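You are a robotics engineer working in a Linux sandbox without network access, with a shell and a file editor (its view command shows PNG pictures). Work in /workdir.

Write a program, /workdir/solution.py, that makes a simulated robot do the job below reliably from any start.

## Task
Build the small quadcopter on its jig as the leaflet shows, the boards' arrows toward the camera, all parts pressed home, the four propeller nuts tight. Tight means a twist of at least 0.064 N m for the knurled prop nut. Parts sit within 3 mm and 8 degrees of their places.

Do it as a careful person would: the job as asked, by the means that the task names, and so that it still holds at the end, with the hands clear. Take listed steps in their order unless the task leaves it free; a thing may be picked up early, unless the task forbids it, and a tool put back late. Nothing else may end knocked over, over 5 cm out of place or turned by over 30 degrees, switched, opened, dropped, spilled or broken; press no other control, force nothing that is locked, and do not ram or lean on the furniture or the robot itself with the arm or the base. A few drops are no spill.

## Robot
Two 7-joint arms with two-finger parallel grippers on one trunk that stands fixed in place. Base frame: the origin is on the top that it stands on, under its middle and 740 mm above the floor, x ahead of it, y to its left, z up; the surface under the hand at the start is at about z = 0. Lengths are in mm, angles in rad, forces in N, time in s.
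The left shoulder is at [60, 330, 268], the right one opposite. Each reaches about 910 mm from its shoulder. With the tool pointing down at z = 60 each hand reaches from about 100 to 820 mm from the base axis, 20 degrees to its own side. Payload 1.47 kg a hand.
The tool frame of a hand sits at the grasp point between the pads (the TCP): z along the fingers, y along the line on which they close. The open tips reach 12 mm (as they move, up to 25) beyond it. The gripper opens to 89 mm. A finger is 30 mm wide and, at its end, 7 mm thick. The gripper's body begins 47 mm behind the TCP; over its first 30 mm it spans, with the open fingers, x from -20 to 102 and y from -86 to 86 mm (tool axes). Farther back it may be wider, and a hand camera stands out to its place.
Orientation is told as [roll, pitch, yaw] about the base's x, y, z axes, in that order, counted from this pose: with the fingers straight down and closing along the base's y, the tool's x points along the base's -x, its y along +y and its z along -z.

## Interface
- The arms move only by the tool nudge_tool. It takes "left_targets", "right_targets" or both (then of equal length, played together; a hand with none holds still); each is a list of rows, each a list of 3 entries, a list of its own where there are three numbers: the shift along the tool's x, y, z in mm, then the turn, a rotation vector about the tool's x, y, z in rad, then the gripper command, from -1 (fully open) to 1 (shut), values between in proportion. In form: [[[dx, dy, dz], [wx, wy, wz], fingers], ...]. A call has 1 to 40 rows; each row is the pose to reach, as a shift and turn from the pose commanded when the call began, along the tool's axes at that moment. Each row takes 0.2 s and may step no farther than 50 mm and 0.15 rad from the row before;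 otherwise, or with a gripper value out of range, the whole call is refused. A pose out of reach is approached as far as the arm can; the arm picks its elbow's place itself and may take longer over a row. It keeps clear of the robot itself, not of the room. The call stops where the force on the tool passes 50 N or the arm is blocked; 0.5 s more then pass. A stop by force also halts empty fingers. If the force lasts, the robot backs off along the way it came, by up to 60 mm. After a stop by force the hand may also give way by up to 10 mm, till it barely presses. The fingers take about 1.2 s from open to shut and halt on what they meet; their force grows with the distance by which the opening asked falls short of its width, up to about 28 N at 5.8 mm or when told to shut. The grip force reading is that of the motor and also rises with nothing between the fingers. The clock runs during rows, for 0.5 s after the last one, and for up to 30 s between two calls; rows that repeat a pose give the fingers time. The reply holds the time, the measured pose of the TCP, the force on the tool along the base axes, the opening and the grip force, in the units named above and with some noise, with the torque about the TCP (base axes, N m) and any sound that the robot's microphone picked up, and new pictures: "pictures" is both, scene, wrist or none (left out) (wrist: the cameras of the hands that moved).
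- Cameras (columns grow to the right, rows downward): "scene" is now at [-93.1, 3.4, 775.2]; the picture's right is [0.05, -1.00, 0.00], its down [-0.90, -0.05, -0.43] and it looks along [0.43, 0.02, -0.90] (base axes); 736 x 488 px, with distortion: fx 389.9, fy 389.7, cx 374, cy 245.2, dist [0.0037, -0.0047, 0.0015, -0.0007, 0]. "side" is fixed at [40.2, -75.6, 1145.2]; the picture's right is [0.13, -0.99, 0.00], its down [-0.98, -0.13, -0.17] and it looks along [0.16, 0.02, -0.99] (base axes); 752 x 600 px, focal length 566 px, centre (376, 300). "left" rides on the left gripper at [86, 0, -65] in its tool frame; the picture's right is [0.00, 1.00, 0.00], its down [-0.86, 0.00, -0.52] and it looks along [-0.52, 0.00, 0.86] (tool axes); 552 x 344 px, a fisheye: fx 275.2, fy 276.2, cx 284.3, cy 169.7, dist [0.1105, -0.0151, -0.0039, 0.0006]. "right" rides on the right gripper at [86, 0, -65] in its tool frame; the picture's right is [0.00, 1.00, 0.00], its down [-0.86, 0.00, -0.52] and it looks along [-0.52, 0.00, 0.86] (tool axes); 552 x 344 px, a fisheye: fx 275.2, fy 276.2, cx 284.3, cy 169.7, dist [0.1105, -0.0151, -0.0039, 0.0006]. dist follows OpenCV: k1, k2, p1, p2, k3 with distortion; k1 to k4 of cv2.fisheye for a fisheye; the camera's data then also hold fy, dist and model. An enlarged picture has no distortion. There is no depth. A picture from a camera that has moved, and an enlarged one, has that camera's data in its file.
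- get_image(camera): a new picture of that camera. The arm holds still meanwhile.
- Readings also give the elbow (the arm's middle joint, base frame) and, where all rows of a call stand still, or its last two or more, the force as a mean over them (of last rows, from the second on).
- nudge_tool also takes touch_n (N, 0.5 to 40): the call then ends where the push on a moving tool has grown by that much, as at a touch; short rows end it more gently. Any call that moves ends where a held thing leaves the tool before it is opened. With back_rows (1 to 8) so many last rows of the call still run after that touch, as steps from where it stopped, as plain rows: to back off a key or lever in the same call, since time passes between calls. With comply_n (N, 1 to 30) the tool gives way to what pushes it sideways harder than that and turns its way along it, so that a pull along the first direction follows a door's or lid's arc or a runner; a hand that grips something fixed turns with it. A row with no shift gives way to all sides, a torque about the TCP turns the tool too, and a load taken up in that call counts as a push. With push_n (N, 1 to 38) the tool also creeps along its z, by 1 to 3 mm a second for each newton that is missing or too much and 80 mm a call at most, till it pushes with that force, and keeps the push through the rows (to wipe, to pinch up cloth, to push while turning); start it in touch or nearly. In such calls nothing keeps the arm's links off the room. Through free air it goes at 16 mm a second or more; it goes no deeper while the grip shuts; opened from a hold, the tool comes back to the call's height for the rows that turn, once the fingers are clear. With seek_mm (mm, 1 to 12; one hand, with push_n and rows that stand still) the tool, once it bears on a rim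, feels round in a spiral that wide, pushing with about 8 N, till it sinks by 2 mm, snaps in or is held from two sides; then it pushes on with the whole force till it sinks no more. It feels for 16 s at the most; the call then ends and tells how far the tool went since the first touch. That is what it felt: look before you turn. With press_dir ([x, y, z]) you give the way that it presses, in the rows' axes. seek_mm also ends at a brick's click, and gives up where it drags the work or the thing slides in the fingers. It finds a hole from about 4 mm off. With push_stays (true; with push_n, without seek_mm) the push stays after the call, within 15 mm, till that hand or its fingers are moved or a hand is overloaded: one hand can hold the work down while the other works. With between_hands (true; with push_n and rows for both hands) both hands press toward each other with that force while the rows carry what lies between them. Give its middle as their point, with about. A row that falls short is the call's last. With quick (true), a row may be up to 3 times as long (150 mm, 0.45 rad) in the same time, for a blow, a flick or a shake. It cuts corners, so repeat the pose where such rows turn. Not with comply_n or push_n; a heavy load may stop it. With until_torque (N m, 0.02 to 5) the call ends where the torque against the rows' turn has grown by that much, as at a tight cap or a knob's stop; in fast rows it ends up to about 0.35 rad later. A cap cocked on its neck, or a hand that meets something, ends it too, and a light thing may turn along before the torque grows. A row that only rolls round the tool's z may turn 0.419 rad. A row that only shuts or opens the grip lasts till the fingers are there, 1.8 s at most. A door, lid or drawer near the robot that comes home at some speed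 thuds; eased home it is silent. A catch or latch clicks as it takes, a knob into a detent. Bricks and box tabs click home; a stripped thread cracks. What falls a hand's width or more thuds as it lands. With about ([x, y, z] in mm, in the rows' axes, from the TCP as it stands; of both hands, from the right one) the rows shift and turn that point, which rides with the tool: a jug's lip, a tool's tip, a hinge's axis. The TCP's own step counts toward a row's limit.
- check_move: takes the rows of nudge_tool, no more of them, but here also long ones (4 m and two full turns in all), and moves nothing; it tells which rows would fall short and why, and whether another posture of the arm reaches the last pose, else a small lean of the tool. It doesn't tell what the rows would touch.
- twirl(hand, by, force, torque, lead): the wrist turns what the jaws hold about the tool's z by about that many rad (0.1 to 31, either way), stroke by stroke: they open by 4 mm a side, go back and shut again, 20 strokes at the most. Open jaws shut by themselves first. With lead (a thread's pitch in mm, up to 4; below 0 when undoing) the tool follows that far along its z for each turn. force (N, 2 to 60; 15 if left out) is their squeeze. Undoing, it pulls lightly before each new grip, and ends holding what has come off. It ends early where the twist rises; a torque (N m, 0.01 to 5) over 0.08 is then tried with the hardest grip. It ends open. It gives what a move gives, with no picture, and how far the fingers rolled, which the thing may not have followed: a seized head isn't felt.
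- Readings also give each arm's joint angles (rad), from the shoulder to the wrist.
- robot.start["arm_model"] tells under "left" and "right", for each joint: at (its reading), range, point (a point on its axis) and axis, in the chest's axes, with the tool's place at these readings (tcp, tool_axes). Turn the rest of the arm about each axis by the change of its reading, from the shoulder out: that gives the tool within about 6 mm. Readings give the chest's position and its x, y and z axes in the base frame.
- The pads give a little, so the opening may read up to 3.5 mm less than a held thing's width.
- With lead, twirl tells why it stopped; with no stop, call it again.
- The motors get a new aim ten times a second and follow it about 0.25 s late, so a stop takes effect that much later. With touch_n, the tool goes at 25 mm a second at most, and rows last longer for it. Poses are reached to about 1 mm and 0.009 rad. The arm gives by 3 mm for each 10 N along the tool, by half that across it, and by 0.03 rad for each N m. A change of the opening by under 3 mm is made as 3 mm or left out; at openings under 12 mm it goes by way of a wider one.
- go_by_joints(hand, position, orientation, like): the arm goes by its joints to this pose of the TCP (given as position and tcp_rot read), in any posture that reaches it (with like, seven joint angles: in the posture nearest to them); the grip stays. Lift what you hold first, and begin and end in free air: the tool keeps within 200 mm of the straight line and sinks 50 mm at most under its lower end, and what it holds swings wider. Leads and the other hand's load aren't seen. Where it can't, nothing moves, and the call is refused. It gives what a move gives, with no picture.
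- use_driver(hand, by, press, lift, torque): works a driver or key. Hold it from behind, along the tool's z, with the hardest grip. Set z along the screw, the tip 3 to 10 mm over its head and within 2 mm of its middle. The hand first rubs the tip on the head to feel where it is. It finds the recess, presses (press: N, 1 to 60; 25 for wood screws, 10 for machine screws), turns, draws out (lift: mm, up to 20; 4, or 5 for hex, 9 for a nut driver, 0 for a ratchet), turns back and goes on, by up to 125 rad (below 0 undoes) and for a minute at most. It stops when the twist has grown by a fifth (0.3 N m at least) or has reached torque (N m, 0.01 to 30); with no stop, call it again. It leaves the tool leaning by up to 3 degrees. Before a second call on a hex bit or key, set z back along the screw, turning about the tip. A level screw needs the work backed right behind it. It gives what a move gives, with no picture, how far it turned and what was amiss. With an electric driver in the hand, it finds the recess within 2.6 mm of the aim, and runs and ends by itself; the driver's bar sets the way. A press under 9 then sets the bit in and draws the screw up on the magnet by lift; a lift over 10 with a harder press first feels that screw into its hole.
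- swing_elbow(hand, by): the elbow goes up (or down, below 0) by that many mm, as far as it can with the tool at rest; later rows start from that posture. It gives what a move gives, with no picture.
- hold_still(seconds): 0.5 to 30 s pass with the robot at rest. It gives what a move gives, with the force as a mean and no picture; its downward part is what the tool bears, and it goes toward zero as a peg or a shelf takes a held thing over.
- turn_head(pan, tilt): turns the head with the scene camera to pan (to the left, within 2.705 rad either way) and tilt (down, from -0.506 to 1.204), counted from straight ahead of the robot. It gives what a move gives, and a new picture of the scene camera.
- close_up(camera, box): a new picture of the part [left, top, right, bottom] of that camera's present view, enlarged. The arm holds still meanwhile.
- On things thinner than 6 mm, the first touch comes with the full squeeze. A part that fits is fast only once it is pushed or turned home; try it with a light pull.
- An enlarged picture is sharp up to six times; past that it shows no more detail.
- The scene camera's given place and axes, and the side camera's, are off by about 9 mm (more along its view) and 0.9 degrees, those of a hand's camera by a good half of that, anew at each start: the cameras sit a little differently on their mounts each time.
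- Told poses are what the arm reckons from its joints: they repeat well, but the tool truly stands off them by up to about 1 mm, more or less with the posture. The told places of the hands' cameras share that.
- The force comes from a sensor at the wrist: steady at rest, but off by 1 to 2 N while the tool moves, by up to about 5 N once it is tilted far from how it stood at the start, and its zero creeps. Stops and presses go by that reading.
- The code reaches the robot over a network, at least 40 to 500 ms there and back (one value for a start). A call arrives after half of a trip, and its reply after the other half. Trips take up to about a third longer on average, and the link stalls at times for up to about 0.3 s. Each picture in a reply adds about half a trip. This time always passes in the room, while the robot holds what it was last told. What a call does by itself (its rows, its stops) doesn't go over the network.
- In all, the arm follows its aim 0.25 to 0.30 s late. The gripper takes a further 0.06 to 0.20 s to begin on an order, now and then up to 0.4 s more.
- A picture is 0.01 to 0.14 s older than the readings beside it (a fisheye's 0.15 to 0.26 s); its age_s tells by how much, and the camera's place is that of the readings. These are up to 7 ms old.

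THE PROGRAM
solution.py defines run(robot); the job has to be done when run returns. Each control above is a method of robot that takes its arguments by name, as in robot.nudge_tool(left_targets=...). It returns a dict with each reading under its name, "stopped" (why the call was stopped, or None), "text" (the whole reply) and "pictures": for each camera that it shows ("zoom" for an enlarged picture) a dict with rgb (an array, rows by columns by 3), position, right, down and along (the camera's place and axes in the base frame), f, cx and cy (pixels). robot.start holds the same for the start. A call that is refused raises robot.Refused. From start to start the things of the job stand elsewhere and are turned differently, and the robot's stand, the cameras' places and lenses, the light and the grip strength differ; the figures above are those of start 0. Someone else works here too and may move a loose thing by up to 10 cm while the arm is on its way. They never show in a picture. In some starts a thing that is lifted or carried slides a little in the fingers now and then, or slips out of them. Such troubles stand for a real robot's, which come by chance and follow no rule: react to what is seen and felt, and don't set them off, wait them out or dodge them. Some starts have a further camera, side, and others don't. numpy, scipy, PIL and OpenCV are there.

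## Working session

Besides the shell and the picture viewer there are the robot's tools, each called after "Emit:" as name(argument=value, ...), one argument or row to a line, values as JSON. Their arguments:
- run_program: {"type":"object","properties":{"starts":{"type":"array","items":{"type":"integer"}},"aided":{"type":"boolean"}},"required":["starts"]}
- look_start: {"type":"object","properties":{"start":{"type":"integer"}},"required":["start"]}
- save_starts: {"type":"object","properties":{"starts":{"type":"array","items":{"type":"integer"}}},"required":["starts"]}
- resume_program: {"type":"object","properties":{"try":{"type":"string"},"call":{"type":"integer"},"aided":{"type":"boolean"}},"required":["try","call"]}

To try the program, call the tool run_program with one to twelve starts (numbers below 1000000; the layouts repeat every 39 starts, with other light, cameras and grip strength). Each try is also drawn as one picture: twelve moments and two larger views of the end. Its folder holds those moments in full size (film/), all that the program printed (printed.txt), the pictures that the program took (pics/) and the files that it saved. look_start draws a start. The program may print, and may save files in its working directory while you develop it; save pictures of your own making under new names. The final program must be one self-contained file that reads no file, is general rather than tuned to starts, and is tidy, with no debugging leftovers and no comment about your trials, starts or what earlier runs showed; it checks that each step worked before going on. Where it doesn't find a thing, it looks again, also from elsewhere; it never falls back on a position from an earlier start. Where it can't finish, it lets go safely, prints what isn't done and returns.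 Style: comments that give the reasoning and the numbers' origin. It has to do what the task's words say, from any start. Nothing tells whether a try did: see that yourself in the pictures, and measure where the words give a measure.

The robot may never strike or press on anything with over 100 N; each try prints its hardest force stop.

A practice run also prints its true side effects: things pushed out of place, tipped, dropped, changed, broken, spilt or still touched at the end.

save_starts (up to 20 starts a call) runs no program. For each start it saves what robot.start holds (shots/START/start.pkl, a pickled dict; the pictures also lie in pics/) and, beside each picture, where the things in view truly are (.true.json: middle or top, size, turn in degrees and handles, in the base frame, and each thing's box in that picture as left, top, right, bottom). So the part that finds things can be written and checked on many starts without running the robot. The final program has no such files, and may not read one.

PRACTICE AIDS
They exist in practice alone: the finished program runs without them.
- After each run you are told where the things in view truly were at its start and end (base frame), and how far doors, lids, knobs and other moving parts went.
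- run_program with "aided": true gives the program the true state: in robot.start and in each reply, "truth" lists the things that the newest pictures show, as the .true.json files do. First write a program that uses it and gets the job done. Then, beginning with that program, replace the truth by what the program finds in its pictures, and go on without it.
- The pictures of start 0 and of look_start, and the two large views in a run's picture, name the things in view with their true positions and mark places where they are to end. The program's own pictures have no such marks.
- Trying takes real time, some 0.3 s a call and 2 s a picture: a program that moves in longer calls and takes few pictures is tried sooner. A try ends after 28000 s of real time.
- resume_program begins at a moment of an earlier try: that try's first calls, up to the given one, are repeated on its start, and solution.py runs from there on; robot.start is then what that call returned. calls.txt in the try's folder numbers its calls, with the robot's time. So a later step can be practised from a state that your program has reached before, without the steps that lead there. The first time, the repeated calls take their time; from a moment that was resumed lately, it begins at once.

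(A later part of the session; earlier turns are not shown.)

```bash
cd /workdir; cat src/45_finding.py src/60_seeing.py
```

```text
# ---------------------------------------------------------------------------------------------
# Finding things: colour tells where to look, the edges tell whether it is there.
# ---------------------------------------------------------------------------------------------

def blobs(view, tint, size, level, most=14):
    """Where patches of a colour, about size mm across, lie at that height; the clearest first."""
    sigma = size / 3 * view.scale(view.on_level(view.size / 2, level))
    shrink = max(1, int(sigma / 2))
    mask = cv2.blur(view.tint(tint).astype(np.float32), (shrink, shrink))[::shrink, ::shrink]
    inner, outer = (cv2.GaussianBlur(mask, (0, 0), k * sigma / shrink) for k in (1, 2))
    standing_out = inner - outer
    peaks = np.argwhere((standing_out == ndimage.maximum_filter(standing_out, 7)) & (standing_out > 0.03))
    peaks = peaks[np.argsort(-standing_out[tuple(peaks.T)])][:most]
    return view.on_level(shrink * peaks[:, ::-1], level)


def colour_share(view, kind, pose):
    """How fully a part at this pose shows its colours; three of four spots count as all."""
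    return np.prod([min(1.0, 1.3 * view.lookup(view.tint(colour), spots).mean()) for colour, spots in kind.marks(pose)])


def headings(kind, step):
    """Turns that move a part's rim by step mm, over one period."""
    count = max(1, int(kind.period * kind.radius / step))
    return np.arange(count) * kind.period / count


def match(view, kind, poses, reach, grain):
    """The best of these poses, slid by up to reach mm, with its merit from edges and colour."""
    found = [(score * (0.25 + 0.75 * colour_share(view, kind, pose)), pose)
             for score, pose in search(view, kind.shape, poses, reach, grain)]
    return max(found, key=lambda entry: entry[0], default=(0.0, poses[0]))


def swivelled(kind, pose, angles):
    """The pose turned about the vertical through the part's middle."""
    middle = shift(*carry(pose, kind.middle))
    return [middle @ turn(z=angle) @ inverse(middle) @ pose for angle in angles]


def locate(view, kind, poses, reach):
    """(merit, pose) of a part that lies within reach of one of these poses, in two rounds."""
    pose = match(view, kind, poses, reach, 0.6)[1]
    angles = np.arange(-4, 5) * 0.5 / kind.radius if kind.period else [0]
    return match(view, kind, swivelled(kind, pose, angles), 2.0, 0.3)


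def sightings(view, kind, wanted):
    """Parts of a kind that a view may show, at the places that wanted lets pass."""
    grain = max(0.7, 1.0 / view.scale(view.on_level(view.size / 2, 0)))
    found = []
    for rest in kind.rests:
        colour, spots = kind.marks(rest)[0]
        middle, size = spots.mean(0), np.sort(np.ptp(spots[:, :2], axis=0)).mean() + 6
        places = blobs(view, colour, size, middle[2])
        for place in places[wanted(places)]:
            poses = [shift(*place) @ turn(z=angle) @ shift(*-middle) @ rest for angle in headings(kind, 4.0)]
            merit, pose = match(view, kind, poses, 3 + 0.3 * size, grain)
            # The first rest is the usual one; another has to fit clearly better.
            found.append(Part(kind, pose, merit if rest is kind.rests[0] else 0.9 * merit))
    return found


def find_frame(view):
    """(merit, pose) of the frame. Two of its red motor caps, side by side, propose a pose.

    From afar its two ends look alike.
    """
    best = 0.0, None
    caps = blobs(view, "red", 22, FRAME_HEIGHT + 16)
    for (first, second), i in itertools.product(itertools.permutations(caps, 2), range(4)):
        a, b = np.array(MOTORS[i - 1]), np.array(MOTORS[i])
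        if abs(np.linalg.norm(second - first) - np.linalg.norm(b - a)) > 6:
            continue
        angle = np.arctan2(*(second - first)[1::-1]) - np.arctan2(*(b - a)[::-1])
        pose = shift(*(first + second) / 2) @ turn(z=angle) @ shift(*-(a + b) / 2, -16)
        if view.lookup(view.tint("red"), carry(pose, np.c_[MOTORS, np.full(4, 16)])).sum() >= 3:
            best = max([best] + search(view, FRAME, [pose], 5, 1.0), key=lambda entry: entry[0])
    return best


def home_in(view, shape, pose, reach, depth):
    """(score, pose) of the frame in the view of a camera whose own place is not known yet.

    It may show up to reach mm aside, and depth mm nearer or farther than the camera is told.
    """
    sight = unit(pose[:3, 3] - view.eye)
    for share, (farther, angle) in itertools.product((1, 0.5, 0.2), ((depth, 0), (0, 0.08))):
        poses = [shift(*sight * farther * step) @ pose @ turn(z=angle * step) for step in np.linspace(-share, share, 9)]
        score, pose = (search(view, shape, poses, reach * share ** 2 + 3, 0.5 + 0.5 * share) or [(0.0, pose)])[0]
    return score, pose


def find_leaflet(view, table):
    """The leaflet's pose. It stands about 200 mm behind the table's origin, under the frame.

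    Its paper and print are less brown than the table, the wall and the boxes round it.
    """
    sheet, pose = LEAFLET[0], table @ shift(-200)
    for step in (16, 8, 4, 2):
        rims = [np.vstack([points for points, _ in sheet.rim(sheet.half, 0, 15)]) * (1 + side * (step + 1) / sheet.half)
                for side in (-1, 1)]
        poses = [pose @ shift(x, y) @ turn(z=angle / 200) for x, y, angle in step * grid_of(*[range(-4, 5)] * 3)]
        pixels = view.project([carry(pose @ sheet.pose, rims) for pose in poses])
        red, _, blue = np.moveaxis(view.sample(pixels) + 5, -1, 0)
        contrast = np.clip(-np.diff(np.log(blue / red), axis=1), -0.25, 0.25)
        pose = poses[np.argmax((contrast * view.shows(pixels[:, 1:])).sum((1, 2)))]
    return pose


def arrow_turn(view, pose):
    """(clearness, turn) that brings a board's x along its white arrow.

    The arrow spans from (8, +-6) to (17, 0). Each row and column of the pattern sums to
    nothing, so only slanted edges score, and chips and glare do not.
    """
    spots = grid_of(np.arange(8.5, 17.1, 0.5), np.arange(-6, 6.1, 0.5), [5.8])
    pattern = 1.0 * (np.abs(spots[:, 1]) < (17 - spots[:, 0]) * 6 / 9).reshape(18, -1)
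    pattern -= pattern.mean(0)
    pattern -= pattern.mean(1)[:, None]
    colours = np.array([view.sample(view.project(carry(pose @ turn(z=i * np.pi / 2), spots))) for i in range(4)])
    light = np.log(colours.min(2) + 10)
    light = np.maximum(light, np.median(light))                # dark chips count as plain board
    scores = light @ pattern.ravel() / np.sum(pattern ** 2)
    return scores.max() - max(0.0, np.sort(scores)[-2]), turn(z=scores.argmax() * np.pi / 2)


def led_turn(view, pose):
    """(clearness, pose) of a lying receiver, turned so that its z leaves the face with the LED."""
    middle = shift(*RECEIVER.middle)
    best = 0.0, pose
    for i in range(4):
        turned = pose @ middle @ turn(x=i * np.pi / 2) @ inverse(middle)
        if unit(view.eye - turned[:3, 3]) @ turned[:3, 2] > 0.2:
            colours = view.sample(view.project(carry(turned, grid_of(range(-4, 5), range(-7, 8), [18.3]))))
            green = np.log((colours[:, 1] + 5) / (colours[:, ::2].mean(1) + 5))
            best = max(best, (np.sort(green)[-5] - np.median(green), turned), key=lambda entry: entry[0])
    return best


def along_blades(view, kind, pose):
    """A propeller's pose, turned to where its colour lies round the hub."""
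    angles = np.radians(np.arange(-30, 31))
    radii = np.r_[-34:-11, 12:35]
    points = np.stack([np.outer(np.cos(angles), radii), np.outer(np.sin(angles), radii),
                       np.full((len(angles), len(radii)), 4.5)], -1)
    weight = view.lookup(view.tint(*kind.colours), carry(pose, points)).sum(1)
    return pose @ turn(z=weight @ angles / max(1, weight.sum()))


def overlap(first, second):
    """Whether two sightings claim the same spot. The antenna alone may lie on another part."""
    apart = np.linalg.norm(first.centre() - second.centre())
    if apart > first.kind.radius + second.kind.radius or (first.kind is ANTENNA) != (second.kind is ANTENNA):
        return False
    if first.kind is second.kind and apart < 0.7 * first.kind.radius:
        return True
    for one, other in ((first, second), (second, first)):
        footprint = cv2.convexHull(other.cloud()[:, :2].astype(np.float32))
        if cv2.pointPolygonTest(footprint, tuple(one.centre()[:2]), True) > -4:
            return True
    return False


def measure(part, views):
    """Refines a loose part's pose from close views. Tells whether it is known well enough now."""
    kind, view = part.kind, views[-1]
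    if kind is ANTENNA:
        # It may lie with an end on something; two views tell its height and slope.
        head = kind.colours["green"].mean(0)
        level = shift(*carry(part.pose, head)) @ turn(z=np.arctan2(part.pose[1, 2], part.pose[0, 2]))
        fits = []
        for rest in kind.rests:
            start = level @ shift(*-carry(rest, head)[:2], -level[2, 3]) @ rest
            pose = locate(view, kind, swivelled(kind, start, np.arange(-3, 4) * 0.07), 10)[1]
            fits.append(refine(views, kind.shape, pose, (0.5, 3, 3, 0.05, 0.08, 0.001) * np.array([6, 1, 1, 1, 1, 1]),
                               pose @ shift(z=33), reaches=(3, 2, 1.5, 1, 0.6, 0.4)))
        fit = max(fits, key=lambda fit: fit.share)
        part.pose = fit.pose
        return len(views) > 1 and fit.share > 0.5
    poses = swivelled(kind, part.pose, np.arange(-2, 3) * 2.5 / kind.radius)
    if kind is RECEIVER:
        # From afar, a standing one looks much like a lying one.
        poses += [shift(*part.centre()[:2]) @ turn(z=angle) @ shift(*-carry(rest, kind.middle)[:2]) @ rest
                  for rest in kind.rests for angle in headings(kind, 2.0)]
    pose = locate(view, kind, poses, 4)[1]
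    fit = refine([view], kind.shape, pose, (2, 2, 0.3, 0.003, 0.003, 0.05 if kind.period else 0.001))
    part.pose = fit.pose
    if fit.share < (0.55 if colour_share(view, kind, fit.pose) > 0.3 else 0.75):
        return False
    if kind in PROPELLERS:
        part.pose = along_blades(view, kind, along_blades(view, kind, part.pose))
    if kind in BOARDS:
        clearness, quarter = arrow_turn(view, part.pose)
        part.pose = part.pose @ quarter
        return clearness > 0.15
    if kind is RECEIVER:
        clearness, part.pose = led_turn(view, part.pose)
        return clearness > 0.17
    return True


def hand_eye(shots, shape, frame):
    """The hand camera's error and the frame's pose that agree best with (tool pose, picture) shots, or None."""
    def mount(error):
        return HAND_CAMERA @ as_pose(error) @ inverse(HAND_CAMERA)

    def mismatch(unknowns):
        pose = as_pose([*unknowns[6:9], 0, 0, unknowns[9]])
        # The camera is told to within about 8 mm and 0.01 rad; the table is the base's level.
        terms = [unknowns[:6] / [8, 8, 8, 0.01, 0.01, 0.01], [(unknowns[8] - FRAME_HEIGHT) / 0.2]]
        for tool, in_camera, weights in sights:
            seen = tool @ mount(unknowns[:6]) @ in_camera
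            terms.append(weights @ np.r_[(seen - pose)[:3, 3], as_step(seen @ inverse(pose))[3:]])
        return np.concatenate(terms)

    unknowns = np.r_[np.zeros(6), frame[:2, 3], FRAME_HEIGHT, heading(frame)]
    for attempt in range(4):
        frame, sights = as_pose([*unknowns[6:9], 0, 0, unknowns[9]]), []
        for tool, picture in shots:
            camera = tool @ mount(unknowns[:6])
            view = View(picture, camera @ inverse(tool))
            start = frame if attempt else home_in(view, shape, frame, 60, 30)[1]
            fit = refine([view], shape, start, (4, 4, 4, 0.02, 0.02, 0.03), reaches=(2, 1.5, 1, 0.7, 0.5, 0.5))
            if fit.share > 0.45:
                # The arm's own pose is good to about 0.4 mm and 0.002 rad.
                spread = np.linalg.inv(fit.info + 1e-6 * np.eye(6)) + np.diag([0.4] * 3 + [0.002] * 3) ** 2
                sights.append((tool, inverse(camera) @ fit.pose, np.linalg.inv(np.linalg.cholesky(spread))))
        unknowns = least_squares(mismatch, unknowns, loss="soft_l1", f_scale=2.0).x
    if len(sights) < 3:
        return None
    frame, error = as_pose([*unknowns[6:9], 0, 0, unknowns[9]]), mount(unknowns[:6])
    # These close views also tell the frame's front from its rear.
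    views = [View(picture, tool @ error @ inverse(tool)) for tool, picture in shots]
    return error, max(frame, frame @ turn(z=np.pi),
                      key=lambda pose: sum(search(view, shape, [pose], 1)[0][0] for view in views))


# ---------------------------------------------------------------------------------------------
# Looking: the head's camera finds things, the hands' cameras measure them.
# ---------------------------------------------------------------------------------------------

LOOK_HEIGHT = 135           # of the TCP for a look from above


class Lookout:
    """Keeps the Room up to date."""

    def __init__(self, robot, mover):
        self.robot, self.mover, self.room = robot, mover, None
        self.head_view = None
        self.scene_correction, self.scene_wood = np.eye(4), WOOD_RATIOS
        self.unexplored = np.zeros((0, 3))  # points of the table that no camera has made out
        self.dismissed = []                 # sightings of the head that a close look did not bear out

    # The first look round

    def scene_tiles(self, points, count):
        """count by count overlapping enlargements of where the head sees these points."""
        pixels = self.head_view.project(points)
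        low, high = np.clip([pixels.min(0), pixels.max(0)], 0, self.head_view.size)
        step = (high - low) / (count + 0.25)
        corners = (low + step * index for index in itertools.product(range(count), repeat=2))
        boxes = (np.r_[corner, np.minimum(corner + 1.25 * step, high)] for corner in corners)
        return [self.robot.close_up(camera="scene", box=box.tolist())["pictures"]["zoom"] for box in boxes]

    def spot_frame(self):
        """Finds the frame with the head's camera, turning the head if need be.

        Gives its pose, the whole picture and an enlarged one of the frame.
        """
        pan, tilt = self.robot.start["head pan, tilt"]
        for more_pan, more_tilt in ((0, 0), (0, -0.25), (0.6, -0.1), (-0.6, -0.1)):
            picture = self.robot.turn_head(pan=pan + more_pan, tilt=tilt + more_tilt)["pictures"]["scene"]
            self.scene_wood = wood_colour(picture["rgb"])[2]
            self.head_view = View(picture, wood=self.scene_wood)
            doubled = dict(picture, rgb=cv2.resize(picture["rgb"], None, fx=2, fy=2, interpolation=cv2.INTER_CUBIC),
                           **{key: 2 * picture[key] for key in ("f", "cx", "cy")})
            rough = find_frame(View(doubled, wood=self.scene_wood))[1]
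            if rough is not None:
                enlarged, = self.scene_tiles(carry(rough, ring_of(140, 0)), 1)
                merit, frame = find_frame(View(enlarged, wood=self.scene_wood))
                if merit > LEAST_MERIT:
                    return frame, picture, enlarged
        raise Trouble("the frame is not to be seen")

    def survey(self):
        """Finds the frame, the leaflet and the parts."""
        mover = self.mover
        for arm in mover.arms:
            # The hands start high up, so they can swing aside at once.
            arm.swing(mover.parking(arm), arm.kin.posture(mover.parking(arm)))
        rough, picture, enlarged = self.spot_frame()
        bases = [arm.kin.base for arm in mover.arms]
        self.room = mover.room = Room(rough, self.head_view, bases)
        for arm in mover.arms:
            mover.travel(arm, mover.parking(arm))
        tiles = self.scene_tiles(self.room.table_points(40), 3)
        self.take_up(min(mover.arms, key=lambda arm: mover.arm_cost(arm, rough)))
        # The frame as the hand measured it tells how the head's camera is off.
        view, frame = View(enlarged), self.room.frame
        start = rough @ turn(z=np.pi * (frame[:3, 0] @ rough[:3, 0] < 0))
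        seen = refine([view], FRAME, frame, (6, 6, 9, 0.012, 0.012, 0.012), view.pose, start, (3, 2, 1.5, 1, 1, 0.7))
        self.scene_correction = frame @ inverse(seen.pose)
        self.head_view = View(picture, self.scene_correction)
        self.room = mover.room = Room(frame, self.head_view, bases)
        self.take_in_scene(tiles)

    def frame_shots(self, arm, height, angles):
        """(tool pose, picture) of the frame with the hand turned by each of these angles."""
        place, shots = self.room.frame[:3, 3], []
        above = shift(*place[:2], height) @ turn(z=np.arctan2(*(place - arm.kin.base)[1::-1]))
        for angle, aside in zip(angles, (35, -35, 35, -35)):
            tools = (above @ shift(-nearer, aside) @ turn(z=angle + np.pi) @ FINGERS_DOWN for nearer in (0, 50, 100))
            for tool in (tool for tool in tools if self.mover.workable(arm, tool, arm.opening)):
                with contextlib.suppress(Trouble):
                    self.mover.travel(arm, tool)
                    shots.append((arm.pose, arm.photo(place, 120)))
                    break
        return shots

    def take_up(self, arm):
        """Makes this the working arm. The first time, finds how its camera sits, and the frame.

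        Four pictures with the hand turned tell the two apart; where they fail, four more are taken.
        """
        room = self.room
        self.mover.use(arm)
        if arm.frame is not None:
            return
        shots = self.frame_shots(arm, 160, (-2.3, -0.8, 0.8, 2.3))
        found = (hand_eye(shots, room.assembly(), room.frame)
                 or hand_eye(shots + self.frame_shots(arm, 210, (1.8, 0.4, -0.4, -1.8)), room.assembly(), room.frame))
        if found is None:
            raise Trouble(f"the {arm.side} hand's camera cannot make out the frame")
        arm.mount, arm.frame = found
        arm.wood = np.median([wood_colour(picture["rgb"])[2] for _, picture in shots], axis=0)
        room.frame = arm.frame

    # Keeping track of the loose parts

    def take_in(self, views, kinds, barred=()):
        """Looks for these kinds in the views, and forgets parts that are not where they were."""
        room, found, shown = self.room, [], []
        masks = [room.masked(view) for view in views]
        for (view, masked), part in itertools.product(zip(views, masks), room.loose):
            if view.lookup(~masked, part.cloud()[::10]).mean() > 0.8:
                merit, pose = locate(view, part.kind, swivelled(part.kind, part.pose, (-0.1, 0, 0.1)), 12)
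                found.append(Part(part.kind, pose, merit))
                shown.append(part)
        room.loose = [part for part in room.loose if part not in shown]
        for kind in [kind for kind in KINDS if kind in kinds or any(p.kind is kind and p.merit < 0.5 for p in found)]:
            for view, masked in zip(views, masks):
                found += sightings(view, kind, lambda points: room.on_table(points) & ~view.lookup(masked, points))
        # A large part that convinces goes first, since a patch on it may look like a small one.
        for part in sorted(found, key=lambda part: -part.merit - (part.merit > FAIR_MERIT and part.kind.radius > 25)):
            rivals = room.loose + [other for other in barred if other.kind is part.kind]
            if (part.merit > LEAST_MERIT and room.on_table(part.centre()[None])[0]
                    and not any(overlap(part, other) for other in rivals)):
                room.add(part)

    def take_in_scene(self, tiles):
        room = self.room
        views = [View(picture, self.scene_correction, wood=self.scene_wood) for picture in tiles]
        self.take_in(views, KINDS, self.dismissed)
        room.overviews, room.last_sight = [room.sight(view) for view in views], None
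        points = room.table_points(12)
        self.unexplored = points[~np.any([view.lookup(room.known(view), points) for view in views], axis=0)]

    def look_down_on(self, point, dislike, height=LOOK_HEIGHT):
        """Brings a hand camera over a point and gives its arm. dislike rates a place of the camera."""
        mover, options = self.mover, []
        for arm, yaw, back in itertools.product(mover.arms, np.arange(16) * np.pi / 8, (0, 60, -50, 125)):
            tool = shift(point[0], point[1], height) @ turn(z=yaw) @ FINGERS_DOWN @ shift(back)
            eye = (tool @ HAND_CAMERA)[:3, 3]
            # A camera that stands back looks between the fingers.
            opening = max(arm.opening, 50) if back > 0 else arm.opening
            if not self.room.hidden(np.array([point]), eye)[0]:
                options.append((mover.arm_cost(arm, tool) + abs(back) / 40 + dislike(eye), arm, tool, opening))
        possible = ((arm, tool, opening) for _, arm, tool, opening in sorted(options, key=lambda option: option[0])
                    if self.room.clearance(carry(tool, mover.hand_points(opening))) > 15
                    and mover.workable(arm, tool, opening))
        for arm, tool, opening in itertools.islice(possible, 4):
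            try:
                self.take_up(arm)
                mover.travel(arm, tool)
                if opening > arm.opening:
                    arm.set_opening(opening)
                return arm
            except Trouble as trouble:
                print(f"Trying another view: {trouble}.")
        raise Trouble("no hand camera gets there")

    def look_round(self, arm, point, radius, kind):
        view = arm.view(point, radius)
        self.take_in([view], [kind] + self.room.wanting())
        self.room.last_sight = self.room.sight(view)
        return view

    def explore(self, kind):
        """Looks with a hand at a patch of table that has not been made out; large and near ones first."""
        room, points = self.room, self.unexplored
        sizes = spatial.KDTree(points).query_ball_point(points, 40, return_length=True)
        aim = points[np.argmax(sizes - np.linalg.norm(points - room.frame[:3, 3], axis=1) / 8)]
        apart = np.linalg.norm(points - aim, axis=1)
        done = apart < 110
        try:
            arm = self.look_down_on(aim, lambda eye: 30 * room.hidden(points[done], eye).mean(), height=220)
            view = self.look_round(arm, aim, 160, kind)
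            # A part at the edge of what is hidden may show too little of itself.
            blocked = ~view.shows(view.project(points)) | room.hidden(points, view.eye, view.screens)
            done &= (apart < 25) | (spatial.KDTree(points[blocked]).query(points)[0] > 20)
        except Trouble as trouble:
            print(f"A patch of the table stays unseen: {trouble}.")
        self.unexplored = points[~done]

    def find(self, kind):
        """A loose part of this kind, measured.

        If none is known, the head looks again. Then come the doubtful sightings, and the patches
        of the table that the head cannot make out; and all that once more.
        """
        mover, scans = self.mover, 0
        for _ in range(80):
            known = [part for part in self.room.loose if part.kind is kind and (scans or part.merit > FAIR_MERIT)]
            if known:
                try:
                    return self.examine(min(known, key=lambda part: mover.arm_cost(mover.active or mover.arms[0], part.pose)
                                            - 100 * min(part.merit, 0.7)))
                except Trouble as trouble:
                    print(f"Looking on: {trouble}.")
            elif scans and len(self.unexplored):
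                self.explore(kind)
            elif scans < 2:
                self.dismissed = [] if scans else self.dismissed
                mover.use(None)
                self.take_in_scene(self.scene_tiles(self.room.table_points(40), 3))
                scans += 1
            else:
                break
        raise Hopeless(f"no {kind.name} is to be seen")

    def examine(self, part):
        """Measures a loose part and its surroundings from close by; gives it as it is now."""
        if part.measured:
            return part
        kind, place = part.kind, part.centre()
        try:
            arm = self.look_down_on(place, self.dislike_for(part, []))
            self.look_round(arm, place, 110, kind)
            found = [other for other in self.room.loose
                     if other.kind is kind and (other.merit > FAIR_MERIT or kind is ANTENNA)
                     and np.linalg.norm(other.centre() - place) < 25]
            if not found:
                raise Trouble(f"the {kind.name} is not where it was seen")
            part, views = found[0], []
            for _ in range(4):
                if views:
                    arm = self.look_down_on(part.centre(), self.dislike_for(part, views))
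                views.append(arm.view(part.centre(), kind.radius + 10))
                if measure(part, views):
                    part.measured = True
                    return part
            raise Trouble(f"the {kind.name} cannot be made out")
        except Trouble:
            self.dismissed.append(part)
            self.room.loose = [other for other in self.room.loose
                               if other.kind is not kind or np.linalg.norm(other.centre() - part.centre()) > 25]
            raise

    def dislike_for(self, part, views):
        """A look should show the whole part, and another one another side.

        The LED of a lying receiver may be on any of its four narrow faces, which show on a slant.
        """
        centre, cloud = part.centre(), part.cloud()[::20]
        faces = np.vstack([part.pose[:3, 1:3].T, -part.pose[:3, 1:3].T])

        def dislike(eye):
            sights = unit(np.array([eye] + [view.eye for view in views]) - centre)
            cost = 40 * self.room.hidden(cloud, eye).mean() + 4 * np.sum(unit(sights[1:, :2]) @ unit(sights[0, :2]))
            if part.kind is RECEIVER and part.is_lying():
                cost += 10 * np.clip((0.4 - (sights @ faces.T).max(0)) / 0.2, 0, 1).sum()
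            return cost
        return dislike
```

```bash
cd /workdir; cat src/70_planning.py src/80_job.py
```

```text
# ---------------------------------------------------------------------------------------------
# Choosing how to take a part and where to set it.
# ---------------------------------------------------------------------------------------------

MARGINS = (5.0, 0.0), (2.5, 3.0)    # room for each finger beside the part, and what it costs
RELEASE_MARGIN = 2.5
TIPPED = np.radians(12)             # a part stood up is let go this far from upright; it rights itself
EASY_COST = 14                      # beyond it, a way round by a free spot of the table is weighed too
SKEW_COST = 8
FINISHED_RADIUS = 135               # of the quadcopter with its guards
ANTENNA_HEAD = 58.2                 # from the antenna's foot to the middle of its head, where it is taken

# pose: the tool's, in the part's axes. width: the part's, between the pads.
Grip = collections.namedtuple("Grip", "cost pose width")


def finger_pose(width, x, z, tilt):
    """The tool's pose with the +x corner of its tips at (x, 0, z), tilted about y."""
    return shift(x, 0, z) @ turn(y=tilt) @ FINGERS_DOWN @ shift(FINGER_HALF_WIDTH, 0, -tip_reach(width))


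def sides_as_it_lies(part):
    """The level pose on the table under where the part is taken, and its sides (see Kind) about that."""
    kind = part.kind
    if not part.is_lying():
        return np.eye(4), kind.sides
    foot = shift(kind.cloud[:, 0].max(), 0, ANTENNA_HEAD if kind is ANTENNA else kind.middle[2]) @ turn(y=-np.pi / 2)
    return foot, all_round(2 if kind is ANTENNA else 4, kind.sides[0][1], 0.9)


def upright_grips(part):
    """The grips from straight above. The receiver sits so near a standoff that some take it off centre."""
    foot, sides = sides_as_it_lies(part)
    return [Grip(0.2 * abs(aside) + (width - sides[0][1]) / 15,
                 foot @ turn(z=angle) @ finger_pose(width, FINGER_HALF_WIDTH + aside, tips, 0), width)
            for angle, width, tips in sides for aside in ((0, -2.5, 2.5) if part.kind is RECEIVER else (0,))]


def fetching_grips(part):
    """All grips that serve to fetch a part from an awkward place, as by an arm's base or the head's post.

    They may be tilted, off centre, or askew, so that the part turns as the pads close on it.
    """
    foot, sides = sides_as_it_lies(part)
    ways = [((width - sides[0][1]) / 15, foot @ turn(z=angle), width, tips) for angle, width, tips in sides]
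    for angle in np.arange(24) * np.pi / 12:
        x, y, _ = carry(inverse(foot @ turn(z=angle)), part.kind.cloud).T
        y = y[np.abs(x) < FINGER_HALF_WIDTH + 2]
        if np.ptp(y) < 1.5 * sides[0][1] and all(abs(wrap(angle - side[0])) > 0.1 for side in sides):
            ways.append((SKEW_COST, foot @ turn(z=angle) @ shift(y=(y.min() + y.max()) / 2), np.ceil(np.ptp(y)), 1.2))
    # A tilted finger is centred on the part 5 mm above its low corner.
    return upright_grips(part) + [
        Grip(cost + 12 * tilt + 12 * aside / sides[0][1],
             middle @ finger_pose(width, 5 / np.tan(2 * tilt) + aside, tips, tilt) @ turn(z=flip), width)
        for (cost, middle, width, tips), tilt, aside, flip
        in itertools.product(ways, (0.2, 0.35, 0.5, 0.65, 0.85), (0, 6, 11, 15), (0, np.pi))
        if aside < (sides[0][1] / 2 - 2 if cost < SKEW_COST else 7)]


def raising_grips(kind, slants):
    """The grips that stand up a part lying on its +x side; slant is the tool's angle from the part's z."""
    grips, width = [], kind.sides[0][1]
    for slant, flip in itertools.product(slants, (0, np.pi)):
        depth = kind.cloud[:, 0].max() - 0.8
        if kind is ANTENNA:
            along = ANTENNA_HEAD - depth / np.tan(2 * slant)
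        else:
            # The tips' other corner has to clear the table when the part stands.
            along = (2 * FINGER_HALF_WIDTH * np.sin(slant - TIPPED) + 0.7) / np.cos(TIPPED)
        grips.append(Grip(5 * abs(slant - slants[0]), finger_pose(width, depth, along, -slant) @ turn(z=flip), width))
    return grips


class Move:
    """An arm takes a part with a grip, opened by margin a side, and sets it at goal."""

    def __init__(self, cost, arm, part, grip, margin, goal):
        self.cost, self.arm, self.part, self.margin, self.goal = cost, arm, part, margin, goal
        self.kind, self.grip, self.width = part.kind, grip.pose, grip.width
        self.taken = grip.pose              # the grip before the part could slide in the fingers
        self.after = goal                   # how a part that is set on the table comes to rest
        self.seat = self.on_frame = None    # for a move onto the frame: the goal in the frame's axes


class Planner:
    def __init__(self, mover):
        self.mover, self.room = mover, mover.room

    def picks(self, part, grips):
        """(cost, arm, grip, margin) for each way to take a part, the cheapest first.

        Weighing the risk takes time, so it waits till a way comes up. The result can be copied.
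        """
        mover, room, pose = self.mover, self.room, part.pose
        cloud = room.cloud_near(part.centre(), [part])
        ways = list(itertools.product(grips, MARGINS, mover.arms))
        queue = sorted((grip.cost + dearer + mover.arm_cost(arm, pose @ grip.pose), False, i)
                       for i, (grip, (_, dearer), arm) in enumerate(ways))

        def in_order():
            while queue and queue[0][0] < np.inf:
                cost, weighed, i = heapq.heappop(queue)
                grip, (margin, _), arm = ways[i]
                tool, opening = pose @ grip.pose, grip.width + 2 * margin
                if not weighed:
                    heapq.heappush(queue, (cost + room.risk(tool, opening, grip.width, cloud), True, i))
                elif mover.workable(arm, tool, opening):
                    yield cost, arm, grip, margin
        return itertools.tee(in_order(), 1)[0]

    def best_move(self, part, picks, goals):
        """The cheapest move of a part to one of these poses, which lie at one place; or None."""
        mover, room, known, best, rivals = self.mover, self.room, {}, None, 0
        cloud = room.cloud_near(carry(goals[0], part.kind.middle), [part])

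        def setting_cost(arm, grip, goal):
            tool = goal @ grip.pose
            key = grip.width, *np.rint(tool[:3] * [20, 20, 20, 1]).ravel()
            if key not in known:
                known[key] = room.risk(tool, grip.width + 2 * RELEASE_MARGIN, grip.width, cloud)
            return known[key] + mover.arm_cost(arm, tool) - ARM_CHANGE_COST * (arm is not mover.active)

        for cost, arm, grip, margin in itertools.islice(copy.copy(picks), 60):
            if best and (cost > best.cost or rivals > 5):
                break
            rivals += best is not None
            for more, goal in sorted(((setting_cost(arm, grip, goal), goal) for goal in goals), key=lambda e: e[0]):
                if cost + more >= (best.cost if best else np.inf):
                    break
                if mover.workable(arm, goal @ grip.pose, grip.width + 2 * RELEASE_MARGIN):
                    best = Move(cost + more, arm, part, grip, margin, goal)
        return best

    def to_seat(self, part, seat):
        """The move onto a seat. The antenna is taken on a slant, so that the hand can raise it."""
        grips = raising_grips(part.kind, (0.55, 0.68)) if part.is_lying() else upright_grips(part)
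        if part.kind is DECK:
            # Only fingers that close across it fit into its pocket afterwards.
            grips = [grip for grip in grips if grip.width == DECK.sides[0][1]]
        move = self.best_move(part, self.picks(part, grips), [self.room.frame @ pose for pose in seat.poses])
        if move:
            move.seat, move.on_frame = seat, inverse(self.room.frame) @ move.goal
        return move

    def free_spots(self, part):
        """The table's roomiest spots in easy reach, apart from one another."""
        mover, room = self.mover, self.room
        points = room.table_points(12)
        taken = np.vstack([points[~room.seen_free(points)]] + [other.cloud()[::10] for other in room.likely()])
        from_frame = np.linalg.norm(points - room.frame[:3, 3], axis=1)
        roominess = np.min([spatial.KDTree(taken[:, :2]).query(points[:, :2])[0], from_frame - FINISHED_RADIUS]
                           + [solid.distance(points) for solid in room.rack.values()]
                           + [solid.distance(points) - 60 for solid in room.tall], axis=0)
        costs = from_frame / 100 - np.minimum(roominess, part.kind.radius + 45) / 8
        # Beside and behind the head's post the arms hardly get through.
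        costs[(roominess < part.kind.radius + 12) | (points[:, 0] < 140)] = np.inf
        for i in np.flatnonzero(costs < np.inf):
            costs[i] += min(mover.arm_cost(arm, shift(*points[i])) for arm in mover.arms)
        for _ in range(5):
            spot = points[costs.argmin()]
            if costs.min() < np.inf:
                yield spot * [1, 1, 0]
            costs[np.linalg.norm(points - spot, axis=1) < 90] = np.inf

    def to_table(self, part, seat=None, stand_up=False):
        """A move to a free spot. With a seat, the part can go on from there, which counts in the cost."""
        kind = part.kind
        if stand_up:
            edge = shift(kind.cloud[:, 0].max())
            grips, let_go, rest = raising_grips(kind, (0.7, 0.83)), edge @ turn(y=TIPPED) @ inverse(edge), np.eye(4)
        else:
            grips, let_go = fetching_grips(part), kind.rests[0] if part.is_lying() else np.eye(4)
            rest = let_go
        picks, origin, best = self.picks(part, grips), shift(*-carry(rest, kind.middle)[:2]), None
        if next(copy.copy(picks), None) is None:
            return None
        spots = [[shift(*spot) @ turn(z=angle) @ origin @ let_go for angle in np.arange(12) * np.pi / 6]
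                 for spot in self.free_spots(part)]
        # The spots take turns, each time with the part turned another way.
        for count, goals in enumerate(spots * 12):
            move = self.best_move(part, picks, goals) if goals else None
            goals[:] = [goal for goal in goals if move and goal is not move.goal]
            if move:
                move.after = move.goal @ inverse(let_go) @ rest
                onward = self.cost_from(part, move.after, seat) if seat else 0
                move.cost += onward
                if move.cost < (best.cost if best else np.inf):
                    best = move
                if onward < EASY_COST or (best and count > 8):
                    break
        return best

    def direct_move(self, part, seat):
        """The move to the seat, or the one that stands the part up if it has to stand first."""
        if part.is_lying() and part.kind is not ANTENNA:
            return self.to_table(part, seat, stand_up=True)
        return self.to_seat(part, seat)

    def cost_from(self, part, pose, seat):
        """What the way to its seat would cost if the part lay at this pose."""
        now, part.pose = part.pose, pose
        move = self.direct_move(part, seat)
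        part.pose = now
        return move.cost if move else np.inf

    def next_move(self, part, seat, attempt):
        """The move that brings a part to its seat, or nearer to that; or None.

        A detour has to gain more with each attempt, lest the part wander from spot to spot.
        """
        move = self.direct_move(part, seat)
        if move is None or move.cost > EASY_COST:
            detour = self.to_table(part, seat)
            if detour and (move is None or detour.cost < move.cost - 6 - 4 * attempt):
                move = detour
        return move

    def neighbours(self, part, within):
        """The loose parts that lie within that many mm of this one, seen from above; the nearest first."""
        tree = spatial.KDTree(part.cloud()[:, :2])
        gaps = [(tree.query(other.cloud()[:, :2], distance_upper_bound=within)[0].min(), other)
                for other in self.room.likely() if other is not part and self.room.needed(other.kind)]
        return [other for gap, other in sorted(gaps, key=lambda entry: entry[0]) if gap < within]

    def crowding(self, seat):
        """The loose parts that a part on this seat would touch or shut in."""
        future = Part(seat.kind, self.room.frame @ seat.poses[0])
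        touched, near = self.neighbours(future, 4), self.neighbours(future, 25)
        self.room.mounted.append(Part(seat.kind, seat.poses[0]))
        crowded = [other for other in near
                   if other in touched or not any(self.picks(other, upright_grips(other)))]
        self.room.mounted.pop()
        return crowded


# ---------------------------------------------------------------------------------------------
# The job.
# ---------------------------------------------------------------------------------------------

class Job:
    def __init__(self, robot):
        self.mover = Mover(robot)
        self.lookout = Lookout(robot, self.mover)
        self.planner = self.hands = None

    def survey(self):
        self.lookout.survey()
        self.planner, self.hands = Planner(self.mover), Hands(self.mover, self.lookout)

    def clear_away(self, parts):
        """The move that takes the first of these parts that can be gripped to a free spot, or None."""
        moves = (self.planner.to_table(self.lookout.examine(part)) for part in parts)
        return next(filter(None, moves), None)

    def next_move(self, seat, attempt):
        """The next move toward having a part on this seat. What is in the way goes first."""
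        planner = self.planner
        move = self.clear_away(planner.crowding(seat))
        if move is None:
            part = self.lookout.find(seat.kind)
            leaning_on_it = [other for other in planner.neighbours(part, 2) if other.kind is ANTENNA]
            move = (self.clear_away(leaning_on_it) or planner.next_move(part, seat, attempt)
                    or self.clear_away(planner.neighbours(part, 40)))
            if move is None:
                part.measured, self.mover.failed = False, []
                raise Trouble(f"the {seat.kind.name} cannot be gripped")
        return move

    def bring(self, seat):
        """Brings a part onto a seat and gives that move."""
        self.mover.failed = []
        for attempt in range(20):
            try:
                move = self.next_move(seat, attempt)
                self.hands.pick(move)
                if move.seat:
                    self.hands.insert(move)
                    return move
                self.hands.put_down(move)
            except Trouble as trouble:
                print(f"Trying anew: {trouble}.")
                self.hands.recover()
        raise Hopeless(f"the {seat.kind.name} cannot be brought to its seat")

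    def mount(self, seat):
        move = self.bring(seat)
        if seat.kind.press:
            self.hands.snap_in(move)
        if seat.kind is NUT:
            self.hands.tighten(move)
        self.mover.room.mounted.append(Part(seat.kind, move.on_frame))

    def withdraw(self):
        """Sets down what is still held and parks the working arm."""
        if self.hands:
            self.hands.recover()
            self.mover.use(None)


def run(robot):
    job, to_do = Job(robot), list(SEATS)
    try:
        job.survey()
        while to_do:
            job.mount(to_do[0])
            print(f"Mounted: {to_do.pop(0).name}.")
    except (Trouble, Hopeless, robot.Refused) as reason:
        print(f"Stopping, since {reason}. Not done: {'; '.join(seat.name for seat in to_do)}.")
    try:
        job.withdraw()
    except (Trouble, robot.Refused) as reason:
        print(f"The hand is not parked, since {reason}.")
```

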